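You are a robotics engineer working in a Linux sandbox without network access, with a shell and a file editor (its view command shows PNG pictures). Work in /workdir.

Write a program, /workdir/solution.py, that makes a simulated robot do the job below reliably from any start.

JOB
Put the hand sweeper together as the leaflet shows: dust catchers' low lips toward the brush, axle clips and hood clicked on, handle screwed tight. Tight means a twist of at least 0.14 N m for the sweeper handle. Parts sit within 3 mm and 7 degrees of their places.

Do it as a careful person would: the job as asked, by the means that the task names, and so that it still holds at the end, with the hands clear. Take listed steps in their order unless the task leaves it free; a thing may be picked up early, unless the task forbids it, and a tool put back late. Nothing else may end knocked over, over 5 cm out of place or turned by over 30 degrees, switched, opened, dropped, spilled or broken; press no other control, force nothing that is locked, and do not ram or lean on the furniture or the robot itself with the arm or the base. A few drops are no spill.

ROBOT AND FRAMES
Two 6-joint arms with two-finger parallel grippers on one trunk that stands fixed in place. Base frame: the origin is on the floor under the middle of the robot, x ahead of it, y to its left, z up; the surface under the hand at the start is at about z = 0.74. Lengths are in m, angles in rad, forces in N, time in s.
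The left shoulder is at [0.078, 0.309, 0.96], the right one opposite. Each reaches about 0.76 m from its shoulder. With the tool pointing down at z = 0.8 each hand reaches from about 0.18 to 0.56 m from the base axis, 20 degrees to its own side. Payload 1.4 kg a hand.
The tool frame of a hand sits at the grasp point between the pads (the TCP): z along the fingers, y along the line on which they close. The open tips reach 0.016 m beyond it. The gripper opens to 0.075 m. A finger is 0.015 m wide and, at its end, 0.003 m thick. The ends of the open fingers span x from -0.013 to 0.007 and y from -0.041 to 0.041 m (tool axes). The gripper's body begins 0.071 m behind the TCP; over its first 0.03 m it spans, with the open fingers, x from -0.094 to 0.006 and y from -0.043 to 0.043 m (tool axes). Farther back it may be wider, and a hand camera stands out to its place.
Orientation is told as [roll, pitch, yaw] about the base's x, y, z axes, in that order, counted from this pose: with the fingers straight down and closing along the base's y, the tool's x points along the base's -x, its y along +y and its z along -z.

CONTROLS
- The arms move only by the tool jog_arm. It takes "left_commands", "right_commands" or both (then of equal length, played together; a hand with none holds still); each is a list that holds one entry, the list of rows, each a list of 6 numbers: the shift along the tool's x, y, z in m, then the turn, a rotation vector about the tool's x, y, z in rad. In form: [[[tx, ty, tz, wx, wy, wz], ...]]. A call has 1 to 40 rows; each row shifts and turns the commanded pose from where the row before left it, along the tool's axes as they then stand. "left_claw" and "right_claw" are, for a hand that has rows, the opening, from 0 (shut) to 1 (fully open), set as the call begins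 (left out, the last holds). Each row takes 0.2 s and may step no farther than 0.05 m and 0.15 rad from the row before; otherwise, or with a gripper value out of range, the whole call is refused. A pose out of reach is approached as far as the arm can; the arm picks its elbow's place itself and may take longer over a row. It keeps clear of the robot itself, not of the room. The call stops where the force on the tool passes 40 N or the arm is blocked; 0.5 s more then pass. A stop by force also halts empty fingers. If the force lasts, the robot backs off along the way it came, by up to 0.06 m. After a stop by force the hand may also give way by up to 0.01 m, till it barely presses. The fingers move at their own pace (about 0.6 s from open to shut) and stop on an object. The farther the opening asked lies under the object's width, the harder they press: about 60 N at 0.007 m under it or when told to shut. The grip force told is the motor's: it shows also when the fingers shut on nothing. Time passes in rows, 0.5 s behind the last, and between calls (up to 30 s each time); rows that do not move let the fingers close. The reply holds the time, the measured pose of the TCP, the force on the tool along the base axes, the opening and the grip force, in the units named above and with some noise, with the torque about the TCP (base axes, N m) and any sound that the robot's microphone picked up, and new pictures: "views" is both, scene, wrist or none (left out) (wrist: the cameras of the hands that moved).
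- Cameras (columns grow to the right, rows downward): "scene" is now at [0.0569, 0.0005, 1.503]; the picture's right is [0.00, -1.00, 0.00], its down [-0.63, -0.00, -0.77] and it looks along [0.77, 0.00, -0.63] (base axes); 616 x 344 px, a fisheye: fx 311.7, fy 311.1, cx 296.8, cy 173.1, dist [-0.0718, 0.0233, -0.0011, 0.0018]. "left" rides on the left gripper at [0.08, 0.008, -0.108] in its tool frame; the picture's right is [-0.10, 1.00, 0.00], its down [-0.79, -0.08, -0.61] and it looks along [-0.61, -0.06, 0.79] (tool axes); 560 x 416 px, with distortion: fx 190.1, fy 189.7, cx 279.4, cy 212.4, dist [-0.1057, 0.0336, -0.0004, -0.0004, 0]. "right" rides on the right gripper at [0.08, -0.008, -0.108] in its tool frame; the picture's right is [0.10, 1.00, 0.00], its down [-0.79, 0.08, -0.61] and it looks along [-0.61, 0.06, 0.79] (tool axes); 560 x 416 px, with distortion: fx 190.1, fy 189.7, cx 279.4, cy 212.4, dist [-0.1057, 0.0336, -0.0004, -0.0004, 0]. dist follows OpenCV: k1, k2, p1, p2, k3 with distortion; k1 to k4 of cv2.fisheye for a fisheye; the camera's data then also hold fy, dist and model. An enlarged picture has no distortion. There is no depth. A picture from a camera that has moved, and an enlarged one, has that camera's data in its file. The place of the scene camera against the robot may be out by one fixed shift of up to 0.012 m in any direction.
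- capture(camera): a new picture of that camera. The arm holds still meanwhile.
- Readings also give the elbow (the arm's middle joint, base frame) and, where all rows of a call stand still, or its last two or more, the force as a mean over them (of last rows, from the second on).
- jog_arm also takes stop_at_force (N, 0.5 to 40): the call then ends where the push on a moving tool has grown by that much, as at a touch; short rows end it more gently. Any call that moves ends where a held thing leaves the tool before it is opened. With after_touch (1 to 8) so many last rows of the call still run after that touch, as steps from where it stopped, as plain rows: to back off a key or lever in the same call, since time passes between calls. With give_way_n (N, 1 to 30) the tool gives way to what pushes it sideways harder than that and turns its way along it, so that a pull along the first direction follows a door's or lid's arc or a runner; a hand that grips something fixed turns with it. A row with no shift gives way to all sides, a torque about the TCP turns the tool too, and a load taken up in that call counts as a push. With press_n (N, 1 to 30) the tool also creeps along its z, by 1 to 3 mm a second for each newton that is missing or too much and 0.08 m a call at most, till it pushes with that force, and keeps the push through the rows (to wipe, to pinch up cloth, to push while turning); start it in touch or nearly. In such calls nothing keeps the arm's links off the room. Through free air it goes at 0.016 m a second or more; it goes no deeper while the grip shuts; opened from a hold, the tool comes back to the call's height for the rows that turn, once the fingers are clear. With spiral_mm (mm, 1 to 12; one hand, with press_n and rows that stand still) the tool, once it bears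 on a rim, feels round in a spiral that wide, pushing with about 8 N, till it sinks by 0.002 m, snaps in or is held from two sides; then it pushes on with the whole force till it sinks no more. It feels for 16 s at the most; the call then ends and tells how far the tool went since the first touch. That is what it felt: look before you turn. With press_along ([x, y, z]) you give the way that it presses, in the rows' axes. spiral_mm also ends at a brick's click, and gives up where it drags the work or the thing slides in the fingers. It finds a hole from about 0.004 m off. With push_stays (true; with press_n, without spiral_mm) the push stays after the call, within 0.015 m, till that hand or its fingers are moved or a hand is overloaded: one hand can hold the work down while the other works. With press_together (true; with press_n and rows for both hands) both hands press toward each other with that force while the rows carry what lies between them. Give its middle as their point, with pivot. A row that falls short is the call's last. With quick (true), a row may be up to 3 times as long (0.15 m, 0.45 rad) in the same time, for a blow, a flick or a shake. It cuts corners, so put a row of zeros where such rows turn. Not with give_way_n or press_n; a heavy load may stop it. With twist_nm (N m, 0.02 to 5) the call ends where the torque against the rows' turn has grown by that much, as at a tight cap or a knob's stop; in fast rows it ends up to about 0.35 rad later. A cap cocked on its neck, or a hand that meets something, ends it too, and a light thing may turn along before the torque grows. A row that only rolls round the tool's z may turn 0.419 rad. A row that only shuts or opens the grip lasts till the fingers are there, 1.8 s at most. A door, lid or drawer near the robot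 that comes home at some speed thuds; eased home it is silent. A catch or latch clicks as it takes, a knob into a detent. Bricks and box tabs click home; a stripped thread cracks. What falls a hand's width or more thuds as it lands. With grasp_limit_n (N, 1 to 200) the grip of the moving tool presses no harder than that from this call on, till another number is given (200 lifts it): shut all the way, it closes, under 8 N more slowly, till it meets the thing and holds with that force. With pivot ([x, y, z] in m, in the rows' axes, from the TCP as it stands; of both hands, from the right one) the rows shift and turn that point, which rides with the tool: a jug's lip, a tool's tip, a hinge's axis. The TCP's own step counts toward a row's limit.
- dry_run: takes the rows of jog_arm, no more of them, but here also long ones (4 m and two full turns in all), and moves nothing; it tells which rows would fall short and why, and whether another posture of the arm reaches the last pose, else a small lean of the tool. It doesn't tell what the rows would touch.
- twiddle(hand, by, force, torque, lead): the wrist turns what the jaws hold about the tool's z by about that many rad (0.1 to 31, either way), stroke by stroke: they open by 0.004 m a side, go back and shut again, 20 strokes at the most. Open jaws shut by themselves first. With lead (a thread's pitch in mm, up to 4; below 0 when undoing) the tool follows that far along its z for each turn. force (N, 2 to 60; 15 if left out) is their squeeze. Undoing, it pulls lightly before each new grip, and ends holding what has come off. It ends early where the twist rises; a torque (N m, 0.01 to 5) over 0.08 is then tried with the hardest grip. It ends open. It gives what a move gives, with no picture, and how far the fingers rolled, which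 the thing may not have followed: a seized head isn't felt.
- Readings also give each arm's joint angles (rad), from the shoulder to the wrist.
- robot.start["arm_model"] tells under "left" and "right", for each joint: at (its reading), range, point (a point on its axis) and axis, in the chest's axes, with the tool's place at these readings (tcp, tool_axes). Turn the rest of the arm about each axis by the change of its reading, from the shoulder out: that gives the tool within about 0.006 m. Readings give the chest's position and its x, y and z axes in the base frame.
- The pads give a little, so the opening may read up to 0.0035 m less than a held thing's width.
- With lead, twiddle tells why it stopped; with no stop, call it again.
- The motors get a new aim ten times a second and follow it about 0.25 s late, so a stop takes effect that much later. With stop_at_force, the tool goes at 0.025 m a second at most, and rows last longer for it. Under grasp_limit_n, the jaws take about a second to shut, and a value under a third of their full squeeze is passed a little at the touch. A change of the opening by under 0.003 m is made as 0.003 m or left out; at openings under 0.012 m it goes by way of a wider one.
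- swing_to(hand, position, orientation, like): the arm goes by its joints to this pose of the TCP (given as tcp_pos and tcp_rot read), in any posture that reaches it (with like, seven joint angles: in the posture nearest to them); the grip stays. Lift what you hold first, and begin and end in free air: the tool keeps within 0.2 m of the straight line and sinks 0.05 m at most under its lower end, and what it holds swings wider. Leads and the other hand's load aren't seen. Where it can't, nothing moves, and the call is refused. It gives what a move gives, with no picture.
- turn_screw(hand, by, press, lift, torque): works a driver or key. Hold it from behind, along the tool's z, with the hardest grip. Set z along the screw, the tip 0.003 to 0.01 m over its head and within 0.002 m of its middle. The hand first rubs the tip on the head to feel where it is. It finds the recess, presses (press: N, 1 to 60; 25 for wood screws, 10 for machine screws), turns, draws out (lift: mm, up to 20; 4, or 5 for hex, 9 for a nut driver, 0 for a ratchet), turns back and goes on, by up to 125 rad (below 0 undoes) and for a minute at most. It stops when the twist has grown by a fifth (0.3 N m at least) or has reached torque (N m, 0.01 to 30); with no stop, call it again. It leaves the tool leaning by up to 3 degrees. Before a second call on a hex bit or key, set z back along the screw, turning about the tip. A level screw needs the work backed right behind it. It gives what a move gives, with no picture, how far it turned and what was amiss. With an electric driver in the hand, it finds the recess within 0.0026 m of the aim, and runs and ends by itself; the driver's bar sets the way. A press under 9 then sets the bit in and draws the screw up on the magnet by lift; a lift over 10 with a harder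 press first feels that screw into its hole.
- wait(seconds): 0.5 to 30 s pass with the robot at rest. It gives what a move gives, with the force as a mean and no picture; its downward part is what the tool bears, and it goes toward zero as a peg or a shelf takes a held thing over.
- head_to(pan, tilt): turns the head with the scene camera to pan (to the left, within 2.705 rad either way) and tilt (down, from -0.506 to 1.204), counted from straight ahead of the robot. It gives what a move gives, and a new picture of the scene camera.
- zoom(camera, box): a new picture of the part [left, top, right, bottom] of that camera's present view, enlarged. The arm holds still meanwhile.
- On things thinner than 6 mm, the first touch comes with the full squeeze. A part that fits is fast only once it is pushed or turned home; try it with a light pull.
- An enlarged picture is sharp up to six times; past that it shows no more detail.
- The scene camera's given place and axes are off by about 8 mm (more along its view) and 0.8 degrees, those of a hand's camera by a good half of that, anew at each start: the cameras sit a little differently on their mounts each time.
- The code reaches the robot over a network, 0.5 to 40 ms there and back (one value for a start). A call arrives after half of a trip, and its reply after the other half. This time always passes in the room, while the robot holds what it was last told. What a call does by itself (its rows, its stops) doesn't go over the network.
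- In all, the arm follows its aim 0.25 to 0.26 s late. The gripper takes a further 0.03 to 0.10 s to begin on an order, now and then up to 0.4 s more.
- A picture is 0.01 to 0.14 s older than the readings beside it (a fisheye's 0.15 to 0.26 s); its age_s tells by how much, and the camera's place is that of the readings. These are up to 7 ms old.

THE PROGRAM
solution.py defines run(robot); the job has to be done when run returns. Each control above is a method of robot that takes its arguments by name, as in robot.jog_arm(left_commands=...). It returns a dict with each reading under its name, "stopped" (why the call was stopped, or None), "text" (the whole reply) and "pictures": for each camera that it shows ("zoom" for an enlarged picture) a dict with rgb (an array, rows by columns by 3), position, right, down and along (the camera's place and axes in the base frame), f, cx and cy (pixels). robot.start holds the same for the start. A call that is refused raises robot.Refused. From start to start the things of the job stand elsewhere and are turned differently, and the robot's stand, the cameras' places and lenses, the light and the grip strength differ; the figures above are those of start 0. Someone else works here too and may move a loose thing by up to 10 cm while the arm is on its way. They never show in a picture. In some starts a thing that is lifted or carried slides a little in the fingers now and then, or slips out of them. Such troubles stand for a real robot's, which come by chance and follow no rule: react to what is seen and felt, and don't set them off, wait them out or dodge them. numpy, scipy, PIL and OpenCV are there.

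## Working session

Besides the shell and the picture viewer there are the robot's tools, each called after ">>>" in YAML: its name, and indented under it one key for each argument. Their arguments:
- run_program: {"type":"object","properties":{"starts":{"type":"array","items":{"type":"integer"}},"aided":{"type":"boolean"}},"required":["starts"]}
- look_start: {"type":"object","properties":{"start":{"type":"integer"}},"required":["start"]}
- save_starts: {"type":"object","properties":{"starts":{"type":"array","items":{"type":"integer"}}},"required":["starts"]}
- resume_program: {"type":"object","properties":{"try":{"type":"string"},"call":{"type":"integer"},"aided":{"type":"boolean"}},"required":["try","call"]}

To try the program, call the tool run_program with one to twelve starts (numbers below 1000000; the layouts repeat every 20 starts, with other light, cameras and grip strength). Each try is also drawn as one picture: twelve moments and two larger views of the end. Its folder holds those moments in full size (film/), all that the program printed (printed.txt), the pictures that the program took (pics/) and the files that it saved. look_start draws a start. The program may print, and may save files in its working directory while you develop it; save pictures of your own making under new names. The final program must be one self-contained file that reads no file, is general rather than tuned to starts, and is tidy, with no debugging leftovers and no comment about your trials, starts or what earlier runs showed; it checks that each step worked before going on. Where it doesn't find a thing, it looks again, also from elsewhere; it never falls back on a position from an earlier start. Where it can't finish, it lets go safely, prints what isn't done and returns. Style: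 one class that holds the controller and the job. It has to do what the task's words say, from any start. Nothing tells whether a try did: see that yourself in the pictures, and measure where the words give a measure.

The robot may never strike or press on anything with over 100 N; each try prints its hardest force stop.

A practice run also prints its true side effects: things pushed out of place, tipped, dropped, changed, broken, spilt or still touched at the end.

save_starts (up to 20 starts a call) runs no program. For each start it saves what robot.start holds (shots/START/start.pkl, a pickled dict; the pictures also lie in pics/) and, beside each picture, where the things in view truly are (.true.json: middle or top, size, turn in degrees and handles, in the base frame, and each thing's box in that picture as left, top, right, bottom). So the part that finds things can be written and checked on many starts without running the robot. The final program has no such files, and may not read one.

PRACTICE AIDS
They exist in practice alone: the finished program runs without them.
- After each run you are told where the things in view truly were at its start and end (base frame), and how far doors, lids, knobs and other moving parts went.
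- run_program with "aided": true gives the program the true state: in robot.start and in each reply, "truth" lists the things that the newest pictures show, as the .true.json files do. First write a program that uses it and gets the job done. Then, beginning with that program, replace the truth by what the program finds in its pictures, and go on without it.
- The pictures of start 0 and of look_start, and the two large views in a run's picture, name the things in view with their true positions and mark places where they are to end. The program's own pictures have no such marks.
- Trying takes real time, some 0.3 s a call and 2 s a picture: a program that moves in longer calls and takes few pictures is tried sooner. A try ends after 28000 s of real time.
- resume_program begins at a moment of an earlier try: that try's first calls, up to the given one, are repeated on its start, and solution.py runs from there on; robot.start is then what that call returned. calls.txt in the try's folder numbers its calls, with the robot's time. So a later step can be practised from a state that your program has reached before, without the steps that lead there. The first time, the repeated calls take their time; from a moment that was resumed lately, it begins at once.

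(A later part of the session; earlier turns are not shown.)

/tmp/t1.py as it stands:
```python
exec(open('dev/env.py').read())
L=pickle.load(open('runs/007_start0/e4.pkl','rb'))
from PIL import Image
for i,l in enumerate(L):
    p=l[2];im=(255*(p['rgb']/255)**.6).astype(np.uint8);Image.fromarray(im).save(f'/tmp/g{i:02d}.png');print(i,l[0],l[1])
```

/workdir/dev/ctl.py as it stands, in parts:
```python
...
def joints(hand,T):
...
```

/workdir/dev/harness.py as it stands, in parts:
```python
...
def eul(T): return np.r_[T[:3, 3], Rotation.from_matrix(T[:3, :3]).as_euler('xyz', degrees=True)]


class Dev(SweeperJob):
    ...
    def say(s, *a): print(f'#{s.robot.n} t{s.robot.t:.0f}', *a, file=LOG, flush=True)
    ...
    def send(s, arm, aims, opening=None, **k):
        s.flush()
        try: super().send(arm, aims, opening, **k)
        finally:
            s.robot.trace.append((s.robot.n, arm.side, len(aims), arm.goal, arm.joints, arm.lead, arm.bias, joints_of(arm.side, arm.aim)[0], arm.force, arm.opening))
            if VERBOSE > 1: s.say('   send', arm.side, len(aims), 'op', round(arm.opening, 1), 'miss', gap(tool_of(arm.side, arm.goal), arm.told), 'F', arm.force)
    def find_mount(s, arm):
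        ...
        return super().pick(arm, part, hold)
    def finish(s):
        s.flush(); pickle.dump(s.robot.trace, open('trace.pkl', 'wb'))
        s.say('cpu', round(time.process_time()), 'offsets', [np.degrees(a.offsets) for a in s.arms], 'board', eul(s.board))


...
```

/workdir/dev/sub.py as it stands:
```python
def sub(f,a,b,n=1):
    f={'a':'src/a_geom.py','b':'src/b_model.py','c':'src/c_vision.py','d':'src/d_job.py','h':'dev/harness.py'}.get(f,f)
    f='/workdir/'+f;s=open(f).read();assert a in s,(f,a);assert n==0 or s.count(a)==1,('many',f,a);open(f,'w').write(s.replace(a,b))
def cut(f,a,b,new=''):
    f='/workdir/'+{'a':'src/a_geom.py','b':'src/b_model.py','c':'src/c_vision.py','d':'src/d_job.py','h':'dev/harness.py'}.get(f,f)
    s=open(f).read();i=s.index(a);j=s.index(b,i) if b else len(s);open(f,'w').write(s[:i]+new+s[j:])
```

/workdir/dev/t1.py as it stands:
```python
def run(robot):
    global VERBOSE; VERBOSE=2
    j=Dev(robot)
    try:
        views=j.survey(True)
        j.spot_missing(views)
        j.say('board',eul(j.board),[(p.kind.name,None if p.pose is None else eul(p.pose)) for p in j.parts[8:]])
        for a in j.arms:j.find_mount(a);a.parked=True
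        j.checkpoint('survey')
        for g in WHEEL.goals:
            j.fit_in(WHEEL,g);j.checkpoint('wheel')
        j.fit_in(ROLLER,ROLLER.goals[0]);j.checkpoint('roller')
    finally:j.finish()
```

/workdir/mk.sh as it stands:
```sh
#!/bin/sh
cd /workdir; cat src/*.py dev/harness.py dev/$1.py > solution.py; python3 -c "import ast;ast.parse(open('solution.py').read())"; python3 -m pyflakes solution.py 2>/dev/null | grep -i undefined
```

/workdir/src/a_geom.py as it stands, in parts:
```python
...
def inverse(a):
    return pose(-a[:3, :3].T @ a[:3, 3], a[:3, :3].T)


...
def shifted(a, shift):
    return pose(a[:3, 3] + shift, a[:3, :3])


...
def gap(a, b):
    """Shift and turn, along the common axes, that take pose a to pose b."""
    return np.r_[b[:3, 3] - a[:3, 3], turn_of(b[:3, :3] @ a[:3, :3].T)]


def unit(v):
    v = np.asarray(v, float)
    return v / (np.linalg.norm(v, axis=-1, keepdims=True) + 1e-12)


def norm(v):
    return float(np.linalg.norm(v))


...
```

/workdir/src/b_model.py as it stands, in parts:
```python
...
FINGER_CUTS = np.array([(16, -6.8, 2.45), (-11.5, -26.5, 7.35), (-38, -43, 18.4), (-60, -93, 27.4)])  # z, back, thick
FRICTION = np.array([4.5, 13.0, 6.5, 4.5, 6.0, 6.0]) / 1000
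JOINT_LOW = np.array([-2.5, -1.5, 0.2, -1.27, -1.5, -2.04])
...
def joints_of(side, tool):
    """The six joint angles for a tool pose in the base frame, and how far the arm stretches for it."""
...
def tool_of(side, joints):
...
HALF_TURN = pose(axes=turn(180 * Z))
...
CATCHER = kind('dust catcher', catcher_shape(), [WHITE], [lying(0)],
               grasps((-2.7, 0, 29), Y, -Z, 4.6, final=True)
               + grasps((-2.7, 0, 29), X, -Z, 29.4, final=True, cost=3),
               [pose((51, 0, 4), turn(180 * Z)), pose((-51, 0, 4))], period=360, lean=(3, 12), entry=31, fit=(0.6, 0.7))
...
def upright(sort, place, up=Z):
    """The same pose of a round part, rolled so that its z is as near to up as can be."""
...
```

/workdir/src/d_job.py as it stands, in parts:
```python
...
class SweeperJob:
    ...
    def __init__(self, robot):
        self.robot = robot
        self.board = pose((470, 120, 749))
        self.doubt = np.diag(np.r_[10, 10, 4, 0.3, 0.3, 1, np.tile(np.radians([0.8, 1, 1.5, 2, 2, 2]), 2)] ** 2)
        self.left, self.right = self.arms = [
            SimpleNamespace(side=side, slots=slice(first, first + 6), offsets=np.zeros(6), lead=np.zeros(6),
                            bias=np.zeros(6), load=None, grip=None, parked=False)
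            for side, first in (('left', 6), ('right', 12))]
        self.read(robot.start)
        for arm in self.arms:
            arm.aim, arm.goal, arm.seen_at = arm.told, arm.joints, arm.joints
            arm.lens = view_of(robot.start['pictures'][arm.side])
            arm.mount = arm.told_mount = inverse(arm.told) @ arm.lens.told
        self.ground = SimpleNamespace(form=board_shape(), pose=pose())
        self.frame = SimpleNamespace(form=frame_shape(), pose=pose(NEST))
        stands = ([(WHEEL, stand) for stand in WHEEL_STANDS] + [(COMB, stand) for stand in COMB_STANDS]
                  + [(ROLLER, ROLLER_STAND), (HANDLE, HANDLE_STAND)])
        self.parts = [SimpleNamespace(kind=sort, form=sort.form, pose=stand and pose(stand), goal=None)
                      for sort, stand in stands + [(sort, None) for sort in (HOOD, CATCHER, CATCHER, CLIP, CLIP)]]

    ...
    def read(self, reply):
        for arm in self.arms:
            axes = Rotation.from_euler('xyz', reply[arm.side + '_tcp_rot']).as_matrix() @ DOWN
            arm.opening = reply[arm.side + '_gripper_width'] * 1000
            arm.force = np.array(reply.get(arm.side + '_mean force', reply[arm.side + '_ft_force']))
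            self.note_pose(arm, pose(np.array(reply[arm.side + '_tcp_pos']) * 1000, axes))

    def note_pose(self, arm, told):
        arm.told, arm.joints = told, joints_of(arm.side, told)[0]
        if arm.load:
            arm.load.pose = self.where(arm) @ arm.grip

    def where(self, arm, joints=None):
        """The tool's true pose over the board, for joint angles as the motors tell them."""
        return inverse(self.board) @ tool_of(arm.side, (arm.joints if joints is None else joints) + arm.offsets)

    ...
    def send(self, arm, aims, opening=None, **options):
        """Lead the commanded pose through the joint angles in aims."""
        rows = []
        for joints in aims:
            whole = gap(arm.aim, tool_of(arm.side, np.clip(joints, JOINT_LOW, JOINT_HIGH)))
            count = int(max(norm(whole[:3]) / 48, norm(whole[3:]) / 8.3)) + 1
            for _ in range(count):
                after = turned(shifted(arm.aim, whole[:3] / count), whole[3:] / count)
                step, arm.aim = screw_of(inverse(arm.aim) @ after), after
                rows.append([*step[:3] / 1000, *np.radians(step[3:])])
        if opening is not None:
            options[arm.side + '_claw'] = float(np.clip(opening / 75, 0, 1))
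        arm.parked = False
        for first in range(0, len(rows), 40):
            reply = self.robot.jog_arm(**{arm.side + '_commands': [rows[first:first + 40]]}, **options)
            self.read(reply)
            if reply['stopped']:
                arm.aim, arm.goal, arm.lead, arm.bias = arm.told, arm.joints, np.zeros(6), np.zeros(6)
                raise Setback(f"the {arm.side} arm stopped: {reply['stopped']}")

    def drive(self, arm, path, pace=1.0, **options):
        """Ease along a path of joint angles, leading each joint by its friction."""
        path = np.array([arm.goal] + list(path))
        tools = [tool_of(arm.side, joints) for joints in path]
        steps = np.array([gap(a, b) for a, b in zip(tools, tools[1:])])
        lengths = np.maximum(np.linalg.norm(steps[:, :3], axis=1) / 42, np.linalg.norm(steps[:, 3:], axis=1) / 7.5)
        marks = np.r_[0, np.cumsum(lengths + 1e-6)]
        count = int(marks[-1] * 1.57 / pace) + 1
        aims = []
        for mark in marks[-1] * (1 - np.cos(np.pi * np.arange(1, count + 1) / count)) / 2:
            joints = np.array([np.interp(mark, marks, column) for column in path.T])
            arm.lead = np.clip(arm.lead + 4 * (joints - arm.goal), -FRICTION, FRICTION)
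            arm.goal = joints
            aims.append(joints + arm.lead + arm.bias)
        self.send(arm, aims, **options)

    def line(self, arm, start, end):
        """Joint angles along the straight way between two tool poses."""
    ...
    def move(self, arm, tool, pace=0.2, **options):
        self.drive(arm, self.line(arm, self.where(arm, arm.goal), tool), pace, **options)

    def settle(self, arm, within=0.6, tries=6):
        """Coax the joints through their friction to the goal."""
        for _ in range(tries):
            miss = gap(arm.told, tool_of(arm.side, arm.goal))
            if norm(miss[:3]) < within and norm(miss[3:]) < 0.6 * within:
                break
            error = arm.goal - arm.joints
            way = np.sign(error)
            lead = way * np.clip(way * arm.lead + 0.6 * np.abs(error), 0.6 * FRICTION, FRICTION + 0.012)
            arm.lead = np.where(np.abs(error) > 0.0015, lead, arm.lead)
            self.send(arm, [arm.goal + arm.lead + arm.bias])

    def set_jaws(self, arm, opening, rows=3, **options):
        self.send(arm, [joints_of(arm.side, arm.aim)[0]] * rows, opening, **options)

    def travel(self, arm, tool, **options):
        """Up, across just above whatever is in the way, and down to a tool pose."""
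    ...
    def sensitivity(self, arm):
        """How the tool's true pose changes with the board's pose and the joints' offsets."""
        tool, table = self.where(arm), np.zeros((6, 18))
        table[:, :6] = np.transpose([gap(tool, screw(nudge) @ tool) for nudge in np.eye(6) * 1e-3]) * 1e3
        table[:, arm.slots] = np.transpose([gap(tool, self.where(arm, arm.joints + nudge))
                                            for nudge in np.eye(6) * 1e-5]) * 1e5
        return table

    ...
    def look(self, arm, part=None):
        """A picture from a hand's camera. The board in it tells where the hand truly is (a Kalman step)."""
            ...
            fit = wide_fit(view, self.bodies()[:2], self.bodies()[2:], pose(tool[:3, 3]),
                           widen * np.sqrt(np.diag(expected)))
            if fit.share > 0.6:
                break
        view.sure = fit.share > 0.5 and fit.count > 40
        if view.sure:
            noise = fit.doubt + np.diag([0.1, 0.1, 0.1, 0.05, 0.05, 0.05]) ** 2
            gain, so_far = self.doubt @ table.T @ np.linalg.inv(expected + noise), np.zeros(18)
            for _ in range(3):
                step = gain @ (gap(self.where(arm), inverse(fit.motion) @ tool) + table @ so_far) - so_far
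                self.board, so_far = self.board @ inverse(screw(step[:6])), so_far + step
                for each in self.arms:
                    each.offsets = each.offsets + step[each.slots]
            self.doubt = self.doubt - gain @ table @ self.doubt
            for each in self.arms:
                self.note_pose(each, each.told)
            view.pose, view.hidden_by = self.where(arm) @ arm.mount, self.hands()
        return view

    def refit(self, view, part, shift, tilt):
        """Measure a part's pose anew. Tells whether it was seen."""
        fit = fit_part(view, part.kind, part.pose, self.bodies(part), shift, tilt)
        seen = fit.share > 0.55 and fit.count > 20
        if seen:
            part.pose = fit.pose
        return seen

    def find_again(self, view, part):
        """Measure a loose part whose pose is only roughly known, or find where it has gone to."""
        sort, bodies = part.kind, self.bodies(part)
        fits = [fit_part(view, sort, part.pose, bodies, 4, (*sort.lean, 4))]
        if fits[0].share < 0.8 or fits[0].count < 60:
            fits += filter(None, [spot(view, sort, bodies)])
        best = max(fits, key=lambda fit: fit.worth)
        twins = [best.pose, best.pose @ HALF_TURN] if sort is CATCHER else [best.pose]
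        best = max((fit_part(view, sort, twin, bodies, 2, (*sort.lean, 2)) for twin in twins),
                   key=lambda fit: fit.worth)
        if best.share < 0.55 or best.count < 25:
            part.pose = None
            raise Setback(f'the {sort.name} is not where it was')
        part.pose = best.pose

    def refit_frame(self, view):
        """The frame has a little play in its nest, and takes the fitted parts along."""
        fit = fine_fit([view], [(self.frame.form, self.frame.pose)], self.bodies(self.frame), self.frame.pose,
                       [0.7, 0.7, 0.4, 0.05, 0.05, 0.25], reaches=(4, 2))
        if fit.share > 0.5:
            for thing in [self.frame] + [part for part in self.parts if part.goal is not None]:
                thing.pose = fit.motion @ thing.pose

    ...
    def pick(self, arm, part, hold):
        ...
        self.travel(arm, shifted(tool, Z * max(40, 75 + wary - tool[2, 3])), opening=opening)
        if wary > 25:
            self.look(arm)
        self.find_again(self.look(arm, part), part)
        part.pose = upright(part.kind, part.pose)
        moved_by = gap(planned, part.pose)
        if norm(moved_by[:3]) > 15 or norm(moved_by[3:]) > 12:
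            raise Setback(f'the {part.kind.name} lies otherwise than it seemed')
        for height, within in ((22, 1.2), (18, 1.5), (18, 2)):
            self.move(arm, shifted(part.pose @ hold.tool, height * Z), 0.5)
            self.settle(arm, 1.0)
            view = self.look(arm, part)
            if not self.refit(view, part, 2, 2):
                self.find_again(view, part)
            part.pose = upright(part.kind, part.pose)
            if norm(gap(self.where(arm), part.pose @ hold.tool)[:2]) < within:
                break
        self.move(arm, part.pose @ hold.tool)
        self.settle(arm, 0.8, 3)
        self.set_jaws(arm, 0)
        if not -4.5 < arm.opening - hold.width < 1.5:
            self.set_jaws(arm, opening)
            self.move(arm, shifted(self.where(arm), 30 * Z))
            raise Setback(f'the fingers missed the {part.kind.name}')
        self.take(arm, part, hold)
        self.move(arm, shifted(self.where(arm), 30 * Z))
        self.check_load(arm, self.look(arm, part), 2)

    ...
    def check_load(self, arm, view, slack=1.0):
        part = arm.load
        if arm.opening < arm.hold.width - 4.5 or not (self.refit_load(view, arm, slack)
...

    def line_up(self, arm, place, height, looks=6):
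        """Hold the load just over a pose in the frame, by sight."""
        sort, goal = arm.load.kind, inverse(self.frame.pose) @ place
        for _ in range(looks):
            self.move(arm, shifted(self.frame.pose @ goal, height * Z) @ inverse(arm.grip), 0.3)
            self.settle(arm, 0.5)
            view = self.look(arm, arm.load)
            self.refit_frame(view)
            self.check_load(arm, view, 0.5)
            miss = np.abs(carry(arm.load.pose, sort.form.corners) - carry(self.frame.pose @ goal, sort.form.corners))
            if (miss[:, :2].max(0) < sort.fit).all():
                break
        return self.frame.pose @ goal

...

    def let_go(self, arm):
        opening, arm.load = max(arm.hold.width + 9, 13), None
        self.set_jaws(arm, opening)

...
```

View /workdir/pics/a.png

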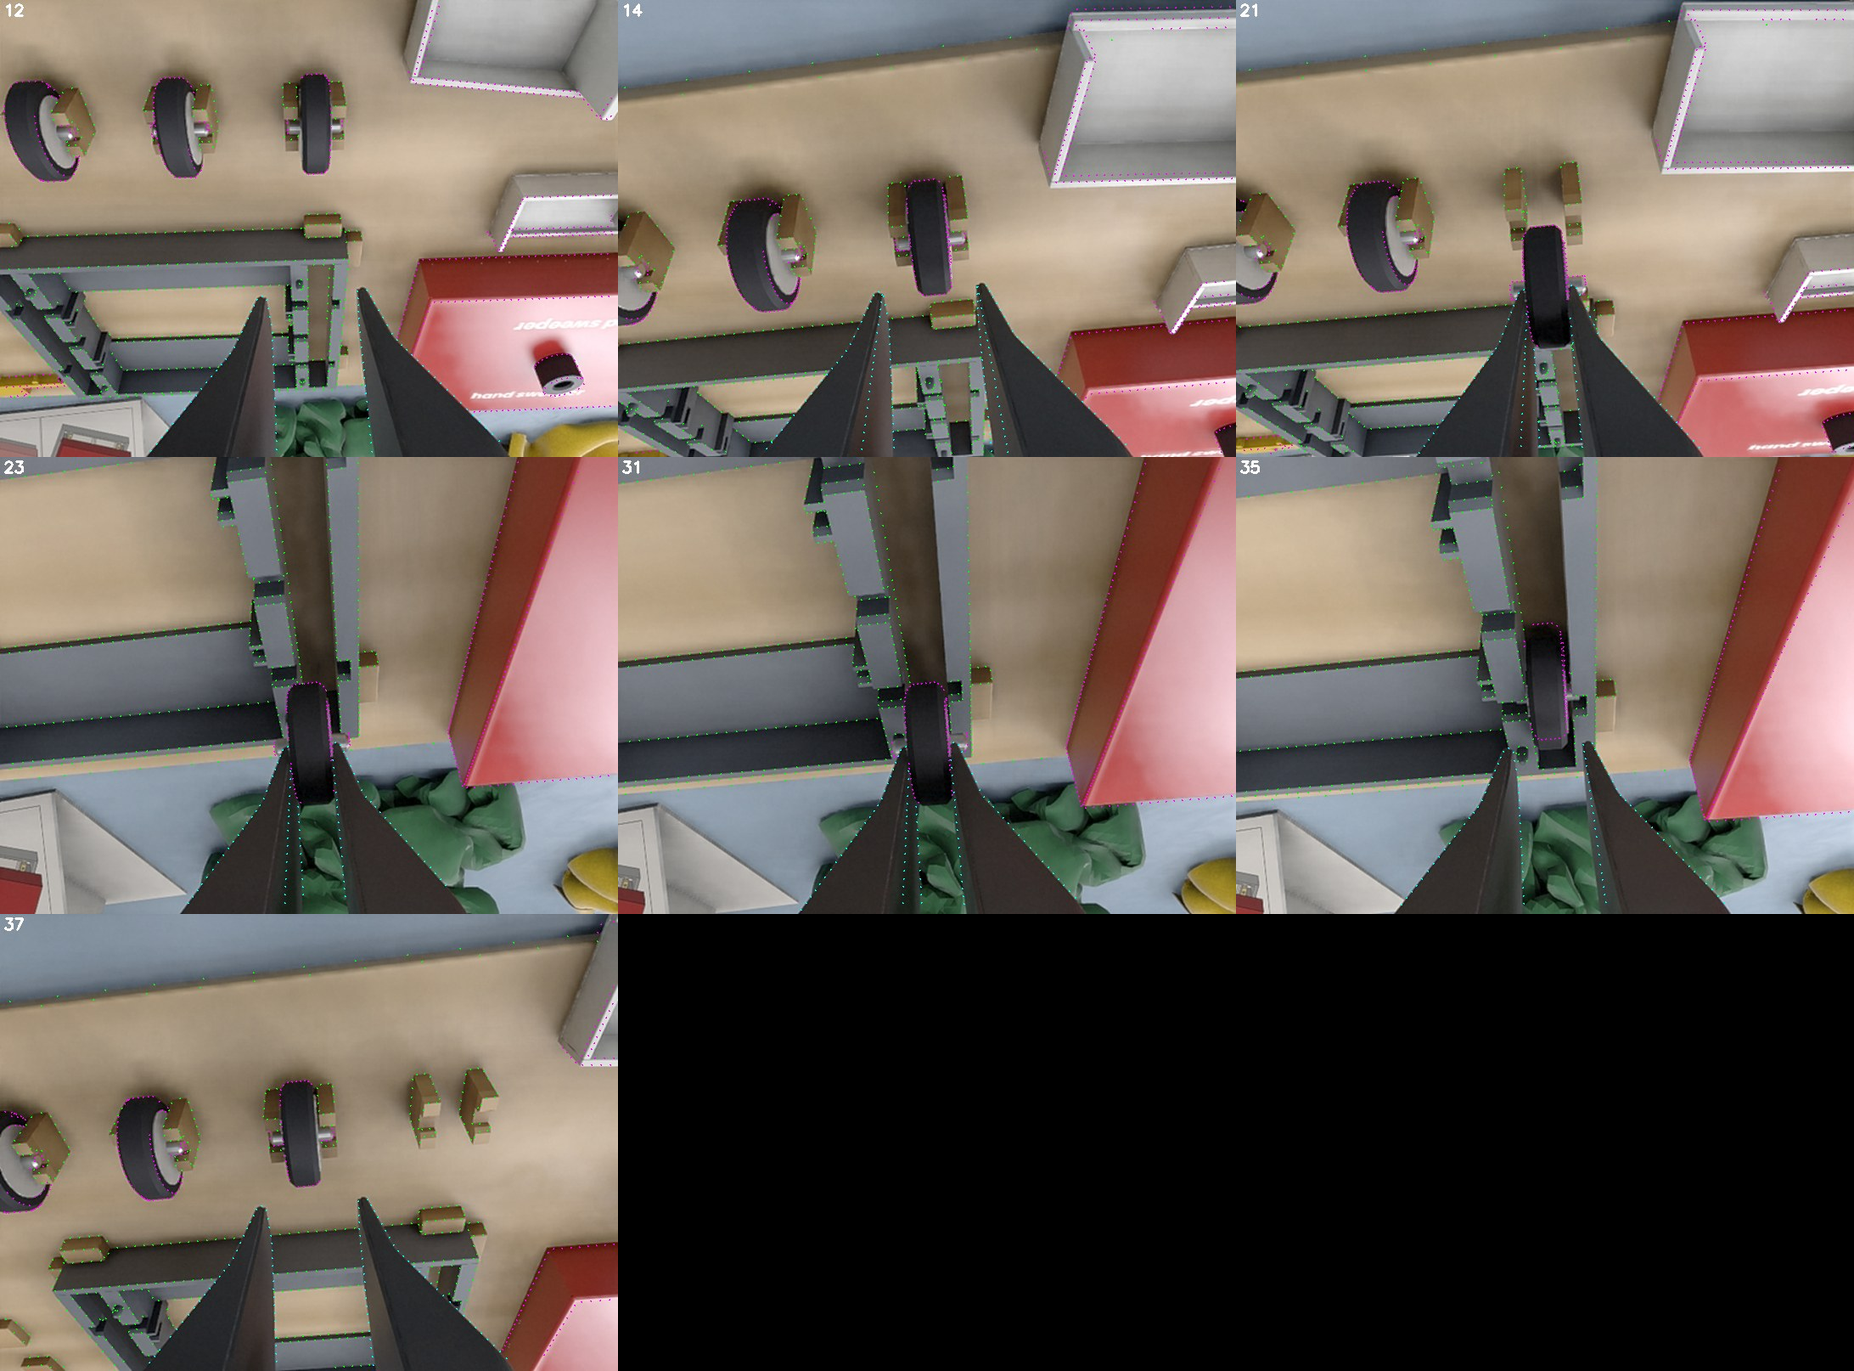

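```bash
cd /workdir; cat > dev/trace.py <<'E'
import pickle,sys,numpy as np
np.set_printoptions(precision=1,suppress=True,linewidth=220,formatter={'float':lambda x:f'{x:5.1f}'})
T=pickle.load(open(sys.argv[1]+'/trace.pkl','rb'));a,b=int(sys.argv[2]),int(sys.argv[3]);last={}
for n,side,rows,goal,q,lead,bias,aim,F,op in T:
    if a<=n<=b and side in last: print(n,side[0],f'{rows:2d}','goal-q',(goal-q)*1e3,'aim-q',(aim-q)*1e3,'dq',np.clip((q-last[side])*1e3,-99,99),'F',F)
    last[side]=q
E
python3 dev/trace.py runs/011_start0 10 40
```

```text
10 l 12 goal-q [ -0.2  -6.0  -2.2  -4.5  -1.3  -1.8] aim-q [ -4.7   7.0  -8.7  -9.0   0.0   4.2] dq [-99.0  67.1  99.0 -99.0  87.7  99.0] F [ -1.8   1.1   1.0]
13 l  6 goal-q [ -1.2  -4.0   4.2  -5.5   0.1   3.1] aim-q [  3.3   9.0  10.7 -10.0  -5.9  -2.9] dq [  6.7  83.3  99.0 -99.0 -16.0 -99.0] F [ -0.3  -1.3   1.7]
15 l  5 goal-q [ -1.8  -5.8   2.6  -3.1   0.5   3.0] aim-q [  2.7   7.2   9.1  -7.6  -5.5   0.0] dq [  8.1  68.6  38.1 -99.0  -4.6   0.8] F [  1.6  -1.4   1.0]
16 l  1 goal-q [  1.7  -3.7  -5.3   5.6   0.5   1.7] aim-q [ -1.0 -11.5   2.8  -0.8  -5.5   5.3] dq [ -3.5  -2.1   7.9  -8.8   0.0   1.2] F [  0.9   0.1   0.3]
17 l  1 goal-q [  0.5  -1.9  -5.0   0.3  -1.1  -1.0] aim-q [  3.2 -11.9  -8.9   3.0  -7.1   3.6] dq [  1.2  -1.7  -0.3   5.3   1.6   2.8] F [ -0.3   0.4  -1.2]
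18 l  1 goal-q [ -0.7  -0.2   1.6  -2.5   1.8  -1.5] aim-q [  2.0 -11.4  -5.3   0.2  -4.2   3.2] dq [  1.2  -1.7  -6.6   2.8  -2.9   0.4] F [  0.3  -1.0  -1.1]
19 l  3 goal-q [ -0.3  -0.2   2.3  -3.5  -0.3  -1.8] aim-q [  2.4 -11.4  -4.6  -0.8  -6.3   2.8] dq [ -0.4   0.0  -0.7   1.0   2.1   0.4] F [ -0.7  -0.3  -0.4]
20 l  6 goal-q [ -1.2   5.9  -2.2   0.5   0.7  -1.4] aim-q [  2.3  -7.1  -8.7   5.0  -3.9   4.6] dq [  1.1 -97.2 -43.1  99.0  -0.6   1.5] F [  1.7  -0.3  -1.3]
22 l 13 goal-q [ -0.4  -4.4 -12.3   2.6   0.2   4.5] aim-q [  4.1   8.6  -5.8  -1.9  -5.8  -1.5] dq [ 97.8  99.0 -99.0  99.0 -36.2 -99.0] F [ -5.7   0.5  -0.6]
24 l  3 goal-q [ -2.2  -4.0   7.8  -8.1   1.2   1.6] aim-q [  2.3   9.0  14.3 -12.6  -4.8  -4.4] dq [  8.9  19.9  26.7 -55.8  -3.0  -8.4] F [  0.1  -0.4   0.9]
25 l  1 goal-q [  1.4  -2.1   2.8  -1.0   0.5   0.2] aim-q [ -1.3  -9.9  14.0 -10.4  -5.5   3.8] dq [ -3.6  -1.9   5.0  -7.1   0.8   1.4] F [  1.1  -0.8   1.1]
26 l  1 goal-q [  0.7  -1.9   2.5  -0.9   0.7   0.8] aim-q [ -2.0 -11.0  15.4 -10.2  -5.3   4.4] dq [  0.6  -0.1   0.3  -0.1  -0.2  -0.6] F [  1.9  -1.4  -0.1]
27 l  1 goal-q [  1.1  -1.7  -2.7  -0.8   0.8   0.4] aim-q [ -1.6 -11.9  11.7 -10.2  -5.2   4.0] dq [ -0.4  -0.2   5.2  -0.0  -0.1   0.4] F [  2.6  -0.8   0.0]
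28 l  1 goal-q [  1.1  -0.1  -5.0   6.8   0.5   0.5] aim-q [ -1.6 -11.3  -8.9  -2.6  -5.5   4.1] dq [  0.0  -1.6   2.2  -7.6   0.3  -0.1] F [  1.3   0.7  -0.1]
29 l  1 goal-q [  2.5  -1.0   3.1  -6.4   0.2  -0.9] aim-q [ -0.2 -12.2  -3.8  -3.7  -5.8   2.7] dq [ -1.4   0.9  -8.0  13.1   0.3   1.4] F [ -2.0   0.4  -0.9]
30 l  1 goal-q [ -0.9  -0.6   1.7   1.6  -0.3  -1.3] aim-q [  1.8 -11.9   5.6  -1.1  -6.3   2.3] dq [  3.4  -0.4   1.4  -8.0   0.5   0.5] F [  0.5   0.4   0.5]
32 l 10 goal-q [ -1.0  -1.4   2.3  -3.4   1.7  -2.0] aim-q [  0.6  11.6   8.8  -7.9  -3.1   3.1] dq [ -0.1  42.9  39.1 -79.1  -1.7   1.1] F [  1.3   0.3   0.5]
33 l  3 goal-q [ -0.9  -1.6  -0.4   3.8   7.0  -3.0] aim-q [  0.8  11.4   6.1  -0.7   2.2   2.1] dq [ -0.2   0.2   2.8  -7.2  -5.4   1.0] F [  1.4  -0.3   2.3]
34 l  5 goal-q [ -2.3  -2.6  -4.9   3.6   2.1  -2.6] aim-q [  2.2 -15.6 -11.4   8.1  -3.9   3.4] dq [  2.3 -38.3 -29.8  72.0  -2.1   2.6] F [ -0.9   0.6  -0.8]
36 l  9 goal-q [  0.3   0.9   1.9  -2.1   0.7   0.4] aim-q [ -4.2 -12.1   8.4  -6.6   6.7   6.4] dq [-99.0 -99.0  99.0  -1.3  34.4  99.0] F [  2.2   0.9   1.1]
```

```bash
cd /workdir; python3 - <<'E'
exec(open('dev/sub.py').read())
sub('b',"FRICTION = np.array([4.5, 13.0, 6.5, 4.5, 6.0, 6.0]) / 1000","FRICTION = np.array([7.5, 11.0, 8.5, 6.5, 5.5, 5.0]) / 1000\nBACKLASH = 0.004\nSIDEWAYS = np.array([True, False, False, False, True, True])")
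sub('d',"""offsets=np.zeros(6), lead=np.zeros(6),
                            bias=np.zeros(6), load=None, grip=None, parked=False)""","""offsets=np.zeros(6), lead=np.zeros(6),
                            lags=np.array([-FRICTION, FRICTION]), joints=np.zeros(6), load=None, parked=False)""")
sub('d',"""        arm.told, arm.joints = told, joints_of(arm.side, told)[0]
""","""        swing, arm.told, arm.joints = arm.joints[0], told, joints_of(arm.side, told)[0]
        arm.joints[0] = np.clip(swing, arm.joints[0] - BACKLASH, arm.joints[0] + BACKLASH)
""")
sub('d',"arm.aim, arm.goal, arm.lead, arm.bias = arm.told, arm.joints, np.zeros(6), np.zeros(6)","arm.aim, arm.goal, arm.lead = arm.told, arm.joints, np.zeros(6)")
sub('d',"""    def drive(self, arm, path, pace=1.0, **options):
        \"\"\"Ease along a path of joint angles, leading each joint by its friction.\"\"\"
""","""    def drive(self, arm, path, pace=1.0, free=True, **options):
        \"\"\"Ease along a path of joint angles, leading each joint by its friction, which free moves tell.\"\"\"
""")
sub('d',"""arm.lead + 4 * (joints - arm.goal), -FRICTION, FRICTION)
            arm.goal = joints
            aims.append(joints + arm.lead + arm.bias)
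        self.send(arm, aims, **options)
""","""arm.lead + 4 * (joints - arm.goal), *arm.lags)
            arm.goal = joints
            aims.append(joints + arm.lead)
        self.send(arm, aims, **options)
        if free:
            steady = (arm.lags == arm.lead) & ((path[-1] - path[max(len(path) - 3, 0)]) * [[-1], [1]] > 0.015)
            arm.lags = arm.lags + 0.25 * steady * np.clip(arm.goal - arm.joints, -0.008, 0.008)
""")
cut('d',"    def settle(self","    def set_jaws",'''    def square_up(self, arm, within):
        """Coax the joints that move the tool sideways through their friction; the wrist's steps are the finest."""
        wanted, table = self.where(arm, arm.goal), self.sensitivity(arm)[:, arm.slots]
        measure = np.array([np.r_[unit(table[:3, 0]), 0, 0, 0], np.r_[0, 0, 0, 1.3 * Z]])
        for _ in range(9):
            reached = np.where(SIDEWAYS, arm.joints, arm.goal)
            miss, error = measure @ gap(self.where(arm, reached), wanted), arm.goal - reached
            if abs(error[0]) < 0.004:
                if np.abs(miss).max() < within:
                    break
                error = np.r_[0, 0, 0, 0, np.linalg.solve(measure @ table[:, 4:], miss)]
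            way, lag = np.sign(error), np.where(error > 0, arm.lags[1], arm.lags[0])
            lead = way * np.maximum(way * arm.lead + 0.001, way * lag - 0.002)
            arm.lead = np.where(np.abs(error) > 0.0012, lead, np.where(SIDEWAYS, arm.lags.mean(0), arm.lead))
            arm.goal = reached + error
            self.send(arm, [arm.goal + arm.lead])
        arm.goal = np.where(SIDEWAYS, arm.joints, arm.goal)
        arm.lead = np.where(SIDEWAYS, arm.lags.mean(0), arm.lead)

    def lower(self, arm, tool, pace=0.1):
        """Go steadily to a pose straight below (or above), leaving the sideways joints as they are."""
        path = self.line(arm, self.where(arm, arm.goal), tool)
        self.drive(arm, np.where(SIDEWAYS, arm.goal, path), pace, free=False)

    def approach(self, arm, tool, within, pace=0.3):
        self.move(arm, tool, pace)
        self.square_up(arm, within)

''')
sub('d',"""        best = max(fits, key=lambda fit: fit.worth)
        twins = [best.pose, best.pose @ HALF_TURN] if sort is CATCHER else [best.pose]
""","""        best = max(fits, key=lambda fit: fit.worth)
        twins = sorted([best.pose, best.pose @ HALF_TURN], key=lambda twin: norm(gap(part.pose, twin)[3:]))
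        twins = twins if sort is CATCHER else twins[:1]
""")
sub('d',"if fits[0].share < 0.8 or fits[0].count < 60:","if fits[0].share < 0.75 or fits[0].count < 30:")
cut('d',"        for height, within in ((22","        self.set_jaws(arm, 0)",'''        for _ in range(3):
            self.approach(arm, shifted(part.pose @ hold.tool, 22 * Z), 1.0, 0.5)
            view = self.look(arm, part)
            if not self.refit(view, part, 2, 2):
                self.find_again(view, part)
            part.pose = upright(part.kind, part.pose)
            if norm(gap(self.where(arm), part.pose @ hold.tool)[:2]) < 3:
                break
        self.approach(arm, shifted(part.pose @ hold.tool, 20 * Z), 0.7)
        self.lower(arm, part.pose @ hold.tool, 0.15)
''')
sub('d',"""        self.move(arm, shifted(self.where(arm), 30 * Z))
        self.check_load""","""        self.lower(arm, shifted(self.where(arm), 30 * Z), 0.2)
        self.check_load""")
cut('d',"    def line_up","    def let_go",'''    def line_up(self, arm, place, height):
        """Hold the load over a pose in the frame, by sight. Gives that pose as the frame now lies."""
        sort, goal = arm.load.kind, inverse(self.frame.pose) @ place
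        for _ in range(5):
            self.approach(arm, shifted(self.frame.pose @ goal, height * Z) @ inverse(arm.grip), 0.35)
            thought = arm.load.pose
            view = self.look(arm, arm.load)
            self.refit_frame(view)
            self.check_load(arm, view, 0.5)
            if norm(gap(thought, arm.load.pose)[:2]) < min(sort.fit):
                break
        self.approach(arm, shifted(self.frame.pose @ goal, (height - 1) * Z) @ inverse(arm.grip), 0.35)
        return self.frame.pose @ goal

    def put(self, arm, place, goal):
        """Bring the load to its place in the frame and let go."""
        part, sort = arm.load, arm.load.kind
        self.travel(arm, shifted(place, (sort.entry + 20) * Z) @ inverse(arm.grip), pace=0.7)
        self.check_load(arm, self.look(arm, part))
        place = self.line_up(arm, place, sort.entry + 9)
        self.lower(arm, shifted(place, sort.drop * Z) @ inverse(arm.grip))
        self.let_go(arm)
        part.pose, part.goal = place, goal
        self.lower(arm, shifted(self.where(arm), 25 * Z), 0.2)
        self.refit(self.look(arm, part), part, 1.5, 2)

''')
sub('h',"arm.goal, arm.joints, arm.lead, arm.bias,","arm.goal, arm.joints, arm.lead, arm.lags,")
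sub('h',"gap(tool_of(arm.side, arm.goal), arm.told)","gap(tool_of(arm.side, arm.goal), tool_of(arm.side, arm.joints))")
sub('h',"    def finish(s):","""    def let_go(s, arm):
        s.say(' LET GO at', eul(inverse(s.frame.pose) @ arm.load.pose), 'F', arm.force); super().let_go(arm)
    def finish(s):""")
sub('h',"'board', eul(s.board))","'board', eul(s.board), 'lags', [(a.lags * 1e3).round().tolist() for a in s.arms])")
E
sed -i 's/VERBOSE=2/VERBOSE=1/' dev/t1.py; ./mk.sh t1
```

```text
(no output)
```

>>> run_program:
  starts: [0,2]

```text
start 0: the program ran to its end; ended at 167 s after 140 calls; force stops 0; side effects: none; picture: runs/012_start0/film.png
truly, at the start (base frame, m): brush roller middle [0.352, -0.117, 0.769], turned 0.0 degrees; sweeper wheel middle [0.362, 0.238, 0.769], turned 0.0 degrees; sweeper wheel middle [0.362, 0.178, 0.769], turned 0.0 degrees; sweeper wheel middle [0.362, 0.118, 0.769], turned 0.0 degrees; sweeper wheel middle [0.362, 0.058, 0.769], turned 0.0 degrees; brush comb middle [0.417, -0.117, 0.769], turned -90.0 degrees; brush comb middle [0.457, -0.117, 0.769], turned -90.0 degrees; dust catcher middle [0.331, 0.354, 0.772], turned 84.0 degrees; dust catcher middle [0.422, 0.423, 0.772], turned -90.0 degrees; axle clip middle [0.538, -0.096, 0.753], turned -118.0 degrees; axle clip middle [0.604, -0.042, 0.753], turned 2.0 degrees; sweeper hood middle [0.544, 0.423, 0.777], turned -90.0 degrees; sweeper handle middle [0.597, -0.217, 0.82], turned -90.0 degrees; sweeper work board middle [0.472, 0.148, 0.756], turned -90.0 degrees; sweeper frame middle [0.512, 0.148, 0.766], turned -90.0 degrees
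truly, at the end (base frame, m): brush roller middle [0.512, 0.148, 0.77], turned 0.0 degrees; sweeper wheel middle [0.548, 0.241, 0.77], turned 0.0 degrees; sweeper wheel middle [0.476, 0.242, 0.77], turned 0.0 degrees; sweeper wheel middle [0.548, 0.053, 0.77], turned 0.0 degrees; sweeper wheel middle [0.482, 0.054, 0.78], turned -178.0 degrees; brush comb middle [0.417, -0.117, 0.769], turned -90.0 degrees; brush comb middle [0.457, -0.117, 0.769], turned -90.0 degrees; dust catcher middle [0.331, 0.354, 0.772], turned 84.0 degrees; dust catcher middle [0.422, 0.423, 0.772], turned -90.0 degrees; axle clip middle [0.538, -0.096, 0.753], turned -118.0 degrees; axle clip middle [0.604, -0.042, 0.753], turned 2.0 degrees; sweeper hood middle [0.544, 0.423, 0.777], turned -90.0 degrees; sweeper handle middle [0.597, -0.217, 0.82], turned -90.0 degrees; sweeper frame middle [0.512, 0.148, 0.766], turned -90.0 degrees; sweeper work board middle [0.472, 0.148, 0.756], turned -90.0 degrees; staff t-shirt middle [0.769, 0.254, 0.786], its own corners (two of the hem, then the upper outer ends) [[0.671, 0.296, 0.742], [0.702, 0.278, 0.741], [0.671, 0.215, 0.771], [0.673, 0.228, 0.744]], the middle of its top edge [0.827, 0.233, 0.819], 12% lying open

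start 2: the program crashed; ended at 134 s after 102 calls; force stops 0; side effects: sweeper brush is still touched; picture: runs/012_start2/film.png
truly, at the start (base frame, m): brush roller middle [0.402, -0.117, 0.769], turned 0.0 degrees; sweeper wheel middle [0.412, 0.238, 0.769], turned 0.0 degrees; sweeper wheel middle [0.412, 0.178, 0.769], turned 0.0 degrees; sweeper wheel middle [0.412, 0.118, 0.769], turned 0.0 degrees; sweeper wheel middle [0.412, 0.058, 0.769], turned 0.0 degrees; brush comb middle [0.467, -0.117, 0.769], turned -90.0 degrees; brush comb middle [0.507, -0.117, 0.769], turned -90.0 degrees; dust catcher middle [0.4, 0.423, 0.772], turned -90.0 degrees; dust catcher middle [0.472, 0.423, 0.772], turned -90.0 degrees; axle clip middle [0.566, -0.064, 0.759], turned -24.0 degrees; axle clip middle [0.661, -0.092, 0.753], turned -168.0 degrees; sweeper hood middle [0.594, 0.423, 0.777], turned -90.0 degrees; sweeper handle middle [0.647, -0.217, 0.82], turned -90.0 degrees
truly, at the end (base frame, m): brush roller middle [0.4, -0.115, 0.792], turned 5.0 degrees; sweeper wheel middle [0.598, 0.242, 0.77], turned 0.0 degrees; sweeper wheel middle [0.526, 0.242, 0.77], turned 0.0 degrees; sweeper wheel middle [0.598, 0.054, 0.77], turned 0.0 degrees; sweeper wheel middle [0.526, 0.054, 0.77], turned 0.0 degrees; brush comb middle [0.467, -0.117, 0.769], turned -90.0 degrees; brush comb middle [0.507, -0.117, 0.769], turned -90.0 degrees; dust catcher middle [0.4, 0.423, 0.772], turned -90.0 degrees; dust catcher middle [0.472, 0.423, 0.772], turned -90.0 degrees; axle clip middle [0.566, -0.064, 0.759], turned -24.0 degrees; axle clip middle [0.661, -0.092, 0.753], turned -168.0 degrees; sweeper hood middle [0.594, 0.423, 0.777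], turned -90.0 degrees; sweeper handle middle [0.647, -0.217, 0.82], turned -90.0 degrees; sweeper work board middle [0.522, 0.148, 0.756], turned -90.0 degrees; sweeper frame middle [0.562, 0.148, 0.766], turned -90.0 degrees; hand sweeper leaflet middle [0.85, -0.159, 0.873], turned -81.0 degrees
Traceback (most recent call last):
  File "solution.py", line 1327, in run
    j.fit_in(ROLLER,ROLLER.goals[0]);j.checkpoint('roller')
    ~~~~~~~~^^^^^^^^^^^^^^^^^^^^^^^^
  File "solution.py", line 1183, in fit_in
    self.pick(leg.arm, part, leg.hold)
    ~~~~~~~~~^^^^^^^^^^^^^^^^^^^^^^^^^
  File "solution.py", line 1302, in pick
    return super().pick(arm, part, hold)
           ~~~~~~~~~~~~^^^^^^^^^^^^^^^^^
  File "solution.py", line 1132, in pick
    self.check_load(arm, self.look(arm, part), 2)
    ~~~~~~~~~~~~~~~^^^^^^^^^^^^^^^^^^^^^^^^^^^^^^
  File "solution.py", line 1147, in check_load
    raise Setback(f'the {part.kind.name} has left the fingers')
<run_path>.Setback: the brush roller has left the fingers
```

```bash
cd /workdir; grep -n "checkpoint" runs/012_start0/log.txt; awk '/checkpoint wheel/{n++} n>=3' runs/012_start0/log.txt | cut -c1-190; echo; awk '/checkpoint wheel/{n++} n>=4' runs/012_start2/log.txt | cut -c1-250; grep -h "LET GO" runs/012_start*/log.txt
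```

```text
4:#9 t17 == checkpoint survey
21:#32 t44 == checkpoint wheel
46:#64 t78 == checkpoint wheel
62:#84 t103 == checkpoint wheel
78:#109 t130 == checkpoint wheel
94:#140 t166 == checkpoint roller
#84 t103 == checkpoint wheel
#84 t103 PICK left wheel [-110.5  -90.    20.5    0.     0.     0. ] tool [  0. -10.   0.]
#86 t106  look left [(0.89, 771)] at [-112.12  -90.44   81.08] surprise [ 0.94  0.46  0.7   0.19 -0.21  0.11]
#86 t106   find wheel [(0.83, 63), (0.84, 64)] [-110.45  -90.04   20.15    0.14   -0.      0.33]
#88 t107  look left [(0.88, 665)] at [-113.57  -90.77   64.74] surprise [ 0.17 -0.15  0.94 -0.1  -0.07 -0.08]
#88 t107   refit wheel [(0.83, 65)] [-110.27  -90.02   20.      0.03    0.      0.25] by [ 0.18  0.02 -0.15 -0.12 -0.   -0.09]
#93 t113  look left [(0.86, 598)] at [-114.81  -89.13   66.78] surprise [-0.29  0.26 -1.15 -0.13  0.19  0.06]
#93 t113   load [(0.78, 83)] in frame [-152.    -89.05   45.91    0.49    0.47    0.35] by [-0.45 -0.13 -0.09  0.14 -0.    0.19] op 12.1
#95 t116  look left [(0.91, 768)] at [  2.06 -94.54  90.17] surprise [-0.23 -0.17  1.23 -0.09 -0.03  0.03]
#95 t116   load [(0.69, 74)] in frame [-34.74 -94.88  69.23  -0.39  -0.36  -0.  ] by [ 0.07 -0.06 -0.05 -0.07  0.    0.09] op 12.1
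#98 t119  look left [(0.89, 689)] at [  1.13 -93.35  76.05] surprise [ 0.21  0.36  0.02 -0.01  0.02  0.  ]
#98 t119   frame [39.95 -0.07  0.05 -0.01 -0.02  0.08]
#98 t119   load [(0.63, 70)] in frame [-35.85 -93.52  55.04  -0.14   0.05  -0.04] by [ 0.   -0.01  0.02 -0.02  0.    0.01] op 12.1
#106 t128  LET GO at [-34.57 -95.05  40.27  -0.46  -0.37  -0.04] F [ 3.1 -1.5  8.7]
#109 t130  look left [(0.92, 745)] at [  0.68 -95.47  67.94] surprise [-1.24 -0.88 -1.39 -0.05  0.17  0.03]
#109 t130   refit wheel [(0.4, 62)] [  4.06 -94.11  20.56  -0.01  -0.02   0.08] by [0. 0. 0. 0. 0. 0.]
#109 t130 == checkpoint wheel
#109 t130 PICK left brush roller [-120.5 -265.3   20.2    0.     0.     0. ] tool [  0. -20. -90.]
#111 t136  look left [(0.89, 237)] at [-118.37 -258.87   76.44] surprise [ 0.62  1.6  -0.55  0.26 -0.04 -0.08]
#111 t136   find brush roller [(0.68, 121), (0.67, 121)] [-120.63 -265.72   20.22    0.03    0.     -0.09]
#114 t138  look left [(0.83, 198)] at [-120.52 -259.25   49.71] surprise [-0.22  0.47 -0.15  0.06  0.1  -0.02]
#114 t138   refit brush roller [(0.63, 139)] [-120.77 -265.     21.07    0.49    0.     -0.11] by [-0.13  0.72  0.85  0.46 -0.   -0.02]
#120 t144  look left [(0.82, 191)] at [-122.23 -256.89   50.4 ] surprise [-0.8   0.52 -1.32  0.1   0.19 -0.02]
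#120 t144   load [(0.55, 174)] in frame [-162.87 -262.14   41.91    1.31    1.08   -0.12] by [-0.21 -0.6  -0.07 -0.26 -0.    0.05] op 35.5
#122 t150  look left [(0.92, 769)] at [39.82  4.71 64.47] surprise [-0.29 -1.59  2.47 -0.5   0.07  0.06]
#122 t150   load [(0.59, 171)] in frame [-0.32 -0.88 56.24 -0.07  0.03  0.21] by [-0.03  0.1   0.12  0.09  0.   -0.03] op 35.5
#133 t158  look left [(0.91, 861)] at [36.85  7.08 46.53] surprise [-0.43  0.21 -0.54  0.02  0.11 -0.06]
#133 t158   frame [39.95 -0.06  0.06 -0.   -0.01  0.08]
#133 t158   load [(0.57, 170)] in frame [-3.42  1.52 38.35  0.19  0.94  0.07] by [ 0.03 -0.02  0.09 -0.04 -0.    0.05] op 35.5
#137 t164  LET GO at [ 0.1   0.56 20.96 -0.02  0.1  -0.02] F [-0.5  0.3  1.9]
#140 t166  look left [(0.91, 945)] at [39.48  5.87 49.96] surprise [-0.31 -0.17 -0.91  0.13  0.15 -0.06]
#140 t166   refit brush roller [(0.55, 131)] [39.57  0.23 20.7   1.07 -0.01  0.02] by [-0.37  0.29  0.14  1.07  0.   -0.06]
#140 t166 == checkpoint roller
#140 t166 cpu 35 offsets [array([ 0.37, -0.06,  0.6 ,  2.8 ,  0.57,  4.43]), array([0., 0., 0., 0., 0., 0.])] board [458.86 147.46 748.05   0.01   0.14   0.31] lags [[[-8.0, -10.0, -8.0, -7.

#92 t121 == checkpoint wheel
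#92 t121 PICK left brush roller [-120.5 -265.3   20.2    0.     0.     0. ] tool [  0. -30. -90.]
#94 t126  look left [(0.83, 227)] at [-118.53 -257.06   76.51] surprise [-0.25  1.98 -1.61  0.48  0.05 -0.03]
#94 t126   find brush roller [(0.67, 111), (0.66, 111)] [-120.73 -264.84   21.28    0.58    0.     -0.07]
#96 t128  look left [(0.76, 215)] at [-120.07 -256.86   53.83] surprise [ 0.33  0.24 -0.4  -0.04 -0.11 -0.01]
#96 t128   refit brush roller [(0.6, 164)] [-120.76 -265.12   20.79    0.35    0.     -0.12] by [-0.03 -0.28 -0.49 -0.22  0.   -0.05]
#102 t134  look left [(0.69, 175)] at [-121.87 -255.4    51.85] surprise [-0.36  0.35 -1.23  0.09 -0.02  0.03]
#102 t134   load [(0.37, 167)] in frame [-161.9  -263.09   43.6     1.16    0.32    0.13] by [0. 0. 0. 0. 0. 0.] op 35.7
#102 t134   load [(0.35, 167)] in frame [-161.9  -263.09   43.6     1.16    0.32    0.13] by [0. 0. 0. 0. 0. 0.] op 35.7
#102 t134 cpu 30 offsets [array([ 1.26,  0.88, -0.35,  5.12, -0.86, -1.84]), array([0., 0., 0., 0., 0., 0.])] board [505.68 151.92 751.38  -0.02   0.21   0.71] lags [[[-7.0, -11.0, -8.0, -14.0, -5.0, -5.0], [8.0, 11.0, 14.0, 6.0, 6.0, 3.0]], [[-7.0, 
#29 t42  LET GO at [36.36 94.1  25.48 -0.19 -0.    0.03] F [0.2 0.4 0.8]
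#61 t75  LET GO at [-35.94  93.92  24.46   0.13   0.05  -0.13] F [-0.1  0.4  2.5]
#81 t100  LET GO at [ 36.92 -94.1   24.82  -0.27  -0.1    0.05] F [ 0.4 -0.3  1.3]
#106 t128  LET GO at [-34.57 -95.05  40.27  -0.46  -0.37  -0.04] F [ 3.1 -1.5  8.7]
#137 t164  LET GO at [ 0.1   0.56 20.96 -0.02  0.1  -0.02] F [-0.5  0.3  1.9]
#28 t42  LET GO at [35.97 93.71 25.76 -0.28 -0.08  0.05] F [0.7 0.9 1.3]
#49 t68  LET GO at [-36.27  94.18  25.25   0.22  -0.11   0.17] F [0.  1.1 0.8]
#69 t93  LET GO at [ 36.15 -93.94  24.64   0.13  -0.     0.05] F [ 1.5 -0.8  0.5]
#89 t118  LET GO at [-35.42 -94.52  26.49  -0.01  -0.35   0.06] F [0.8 0.7 1.1]
```

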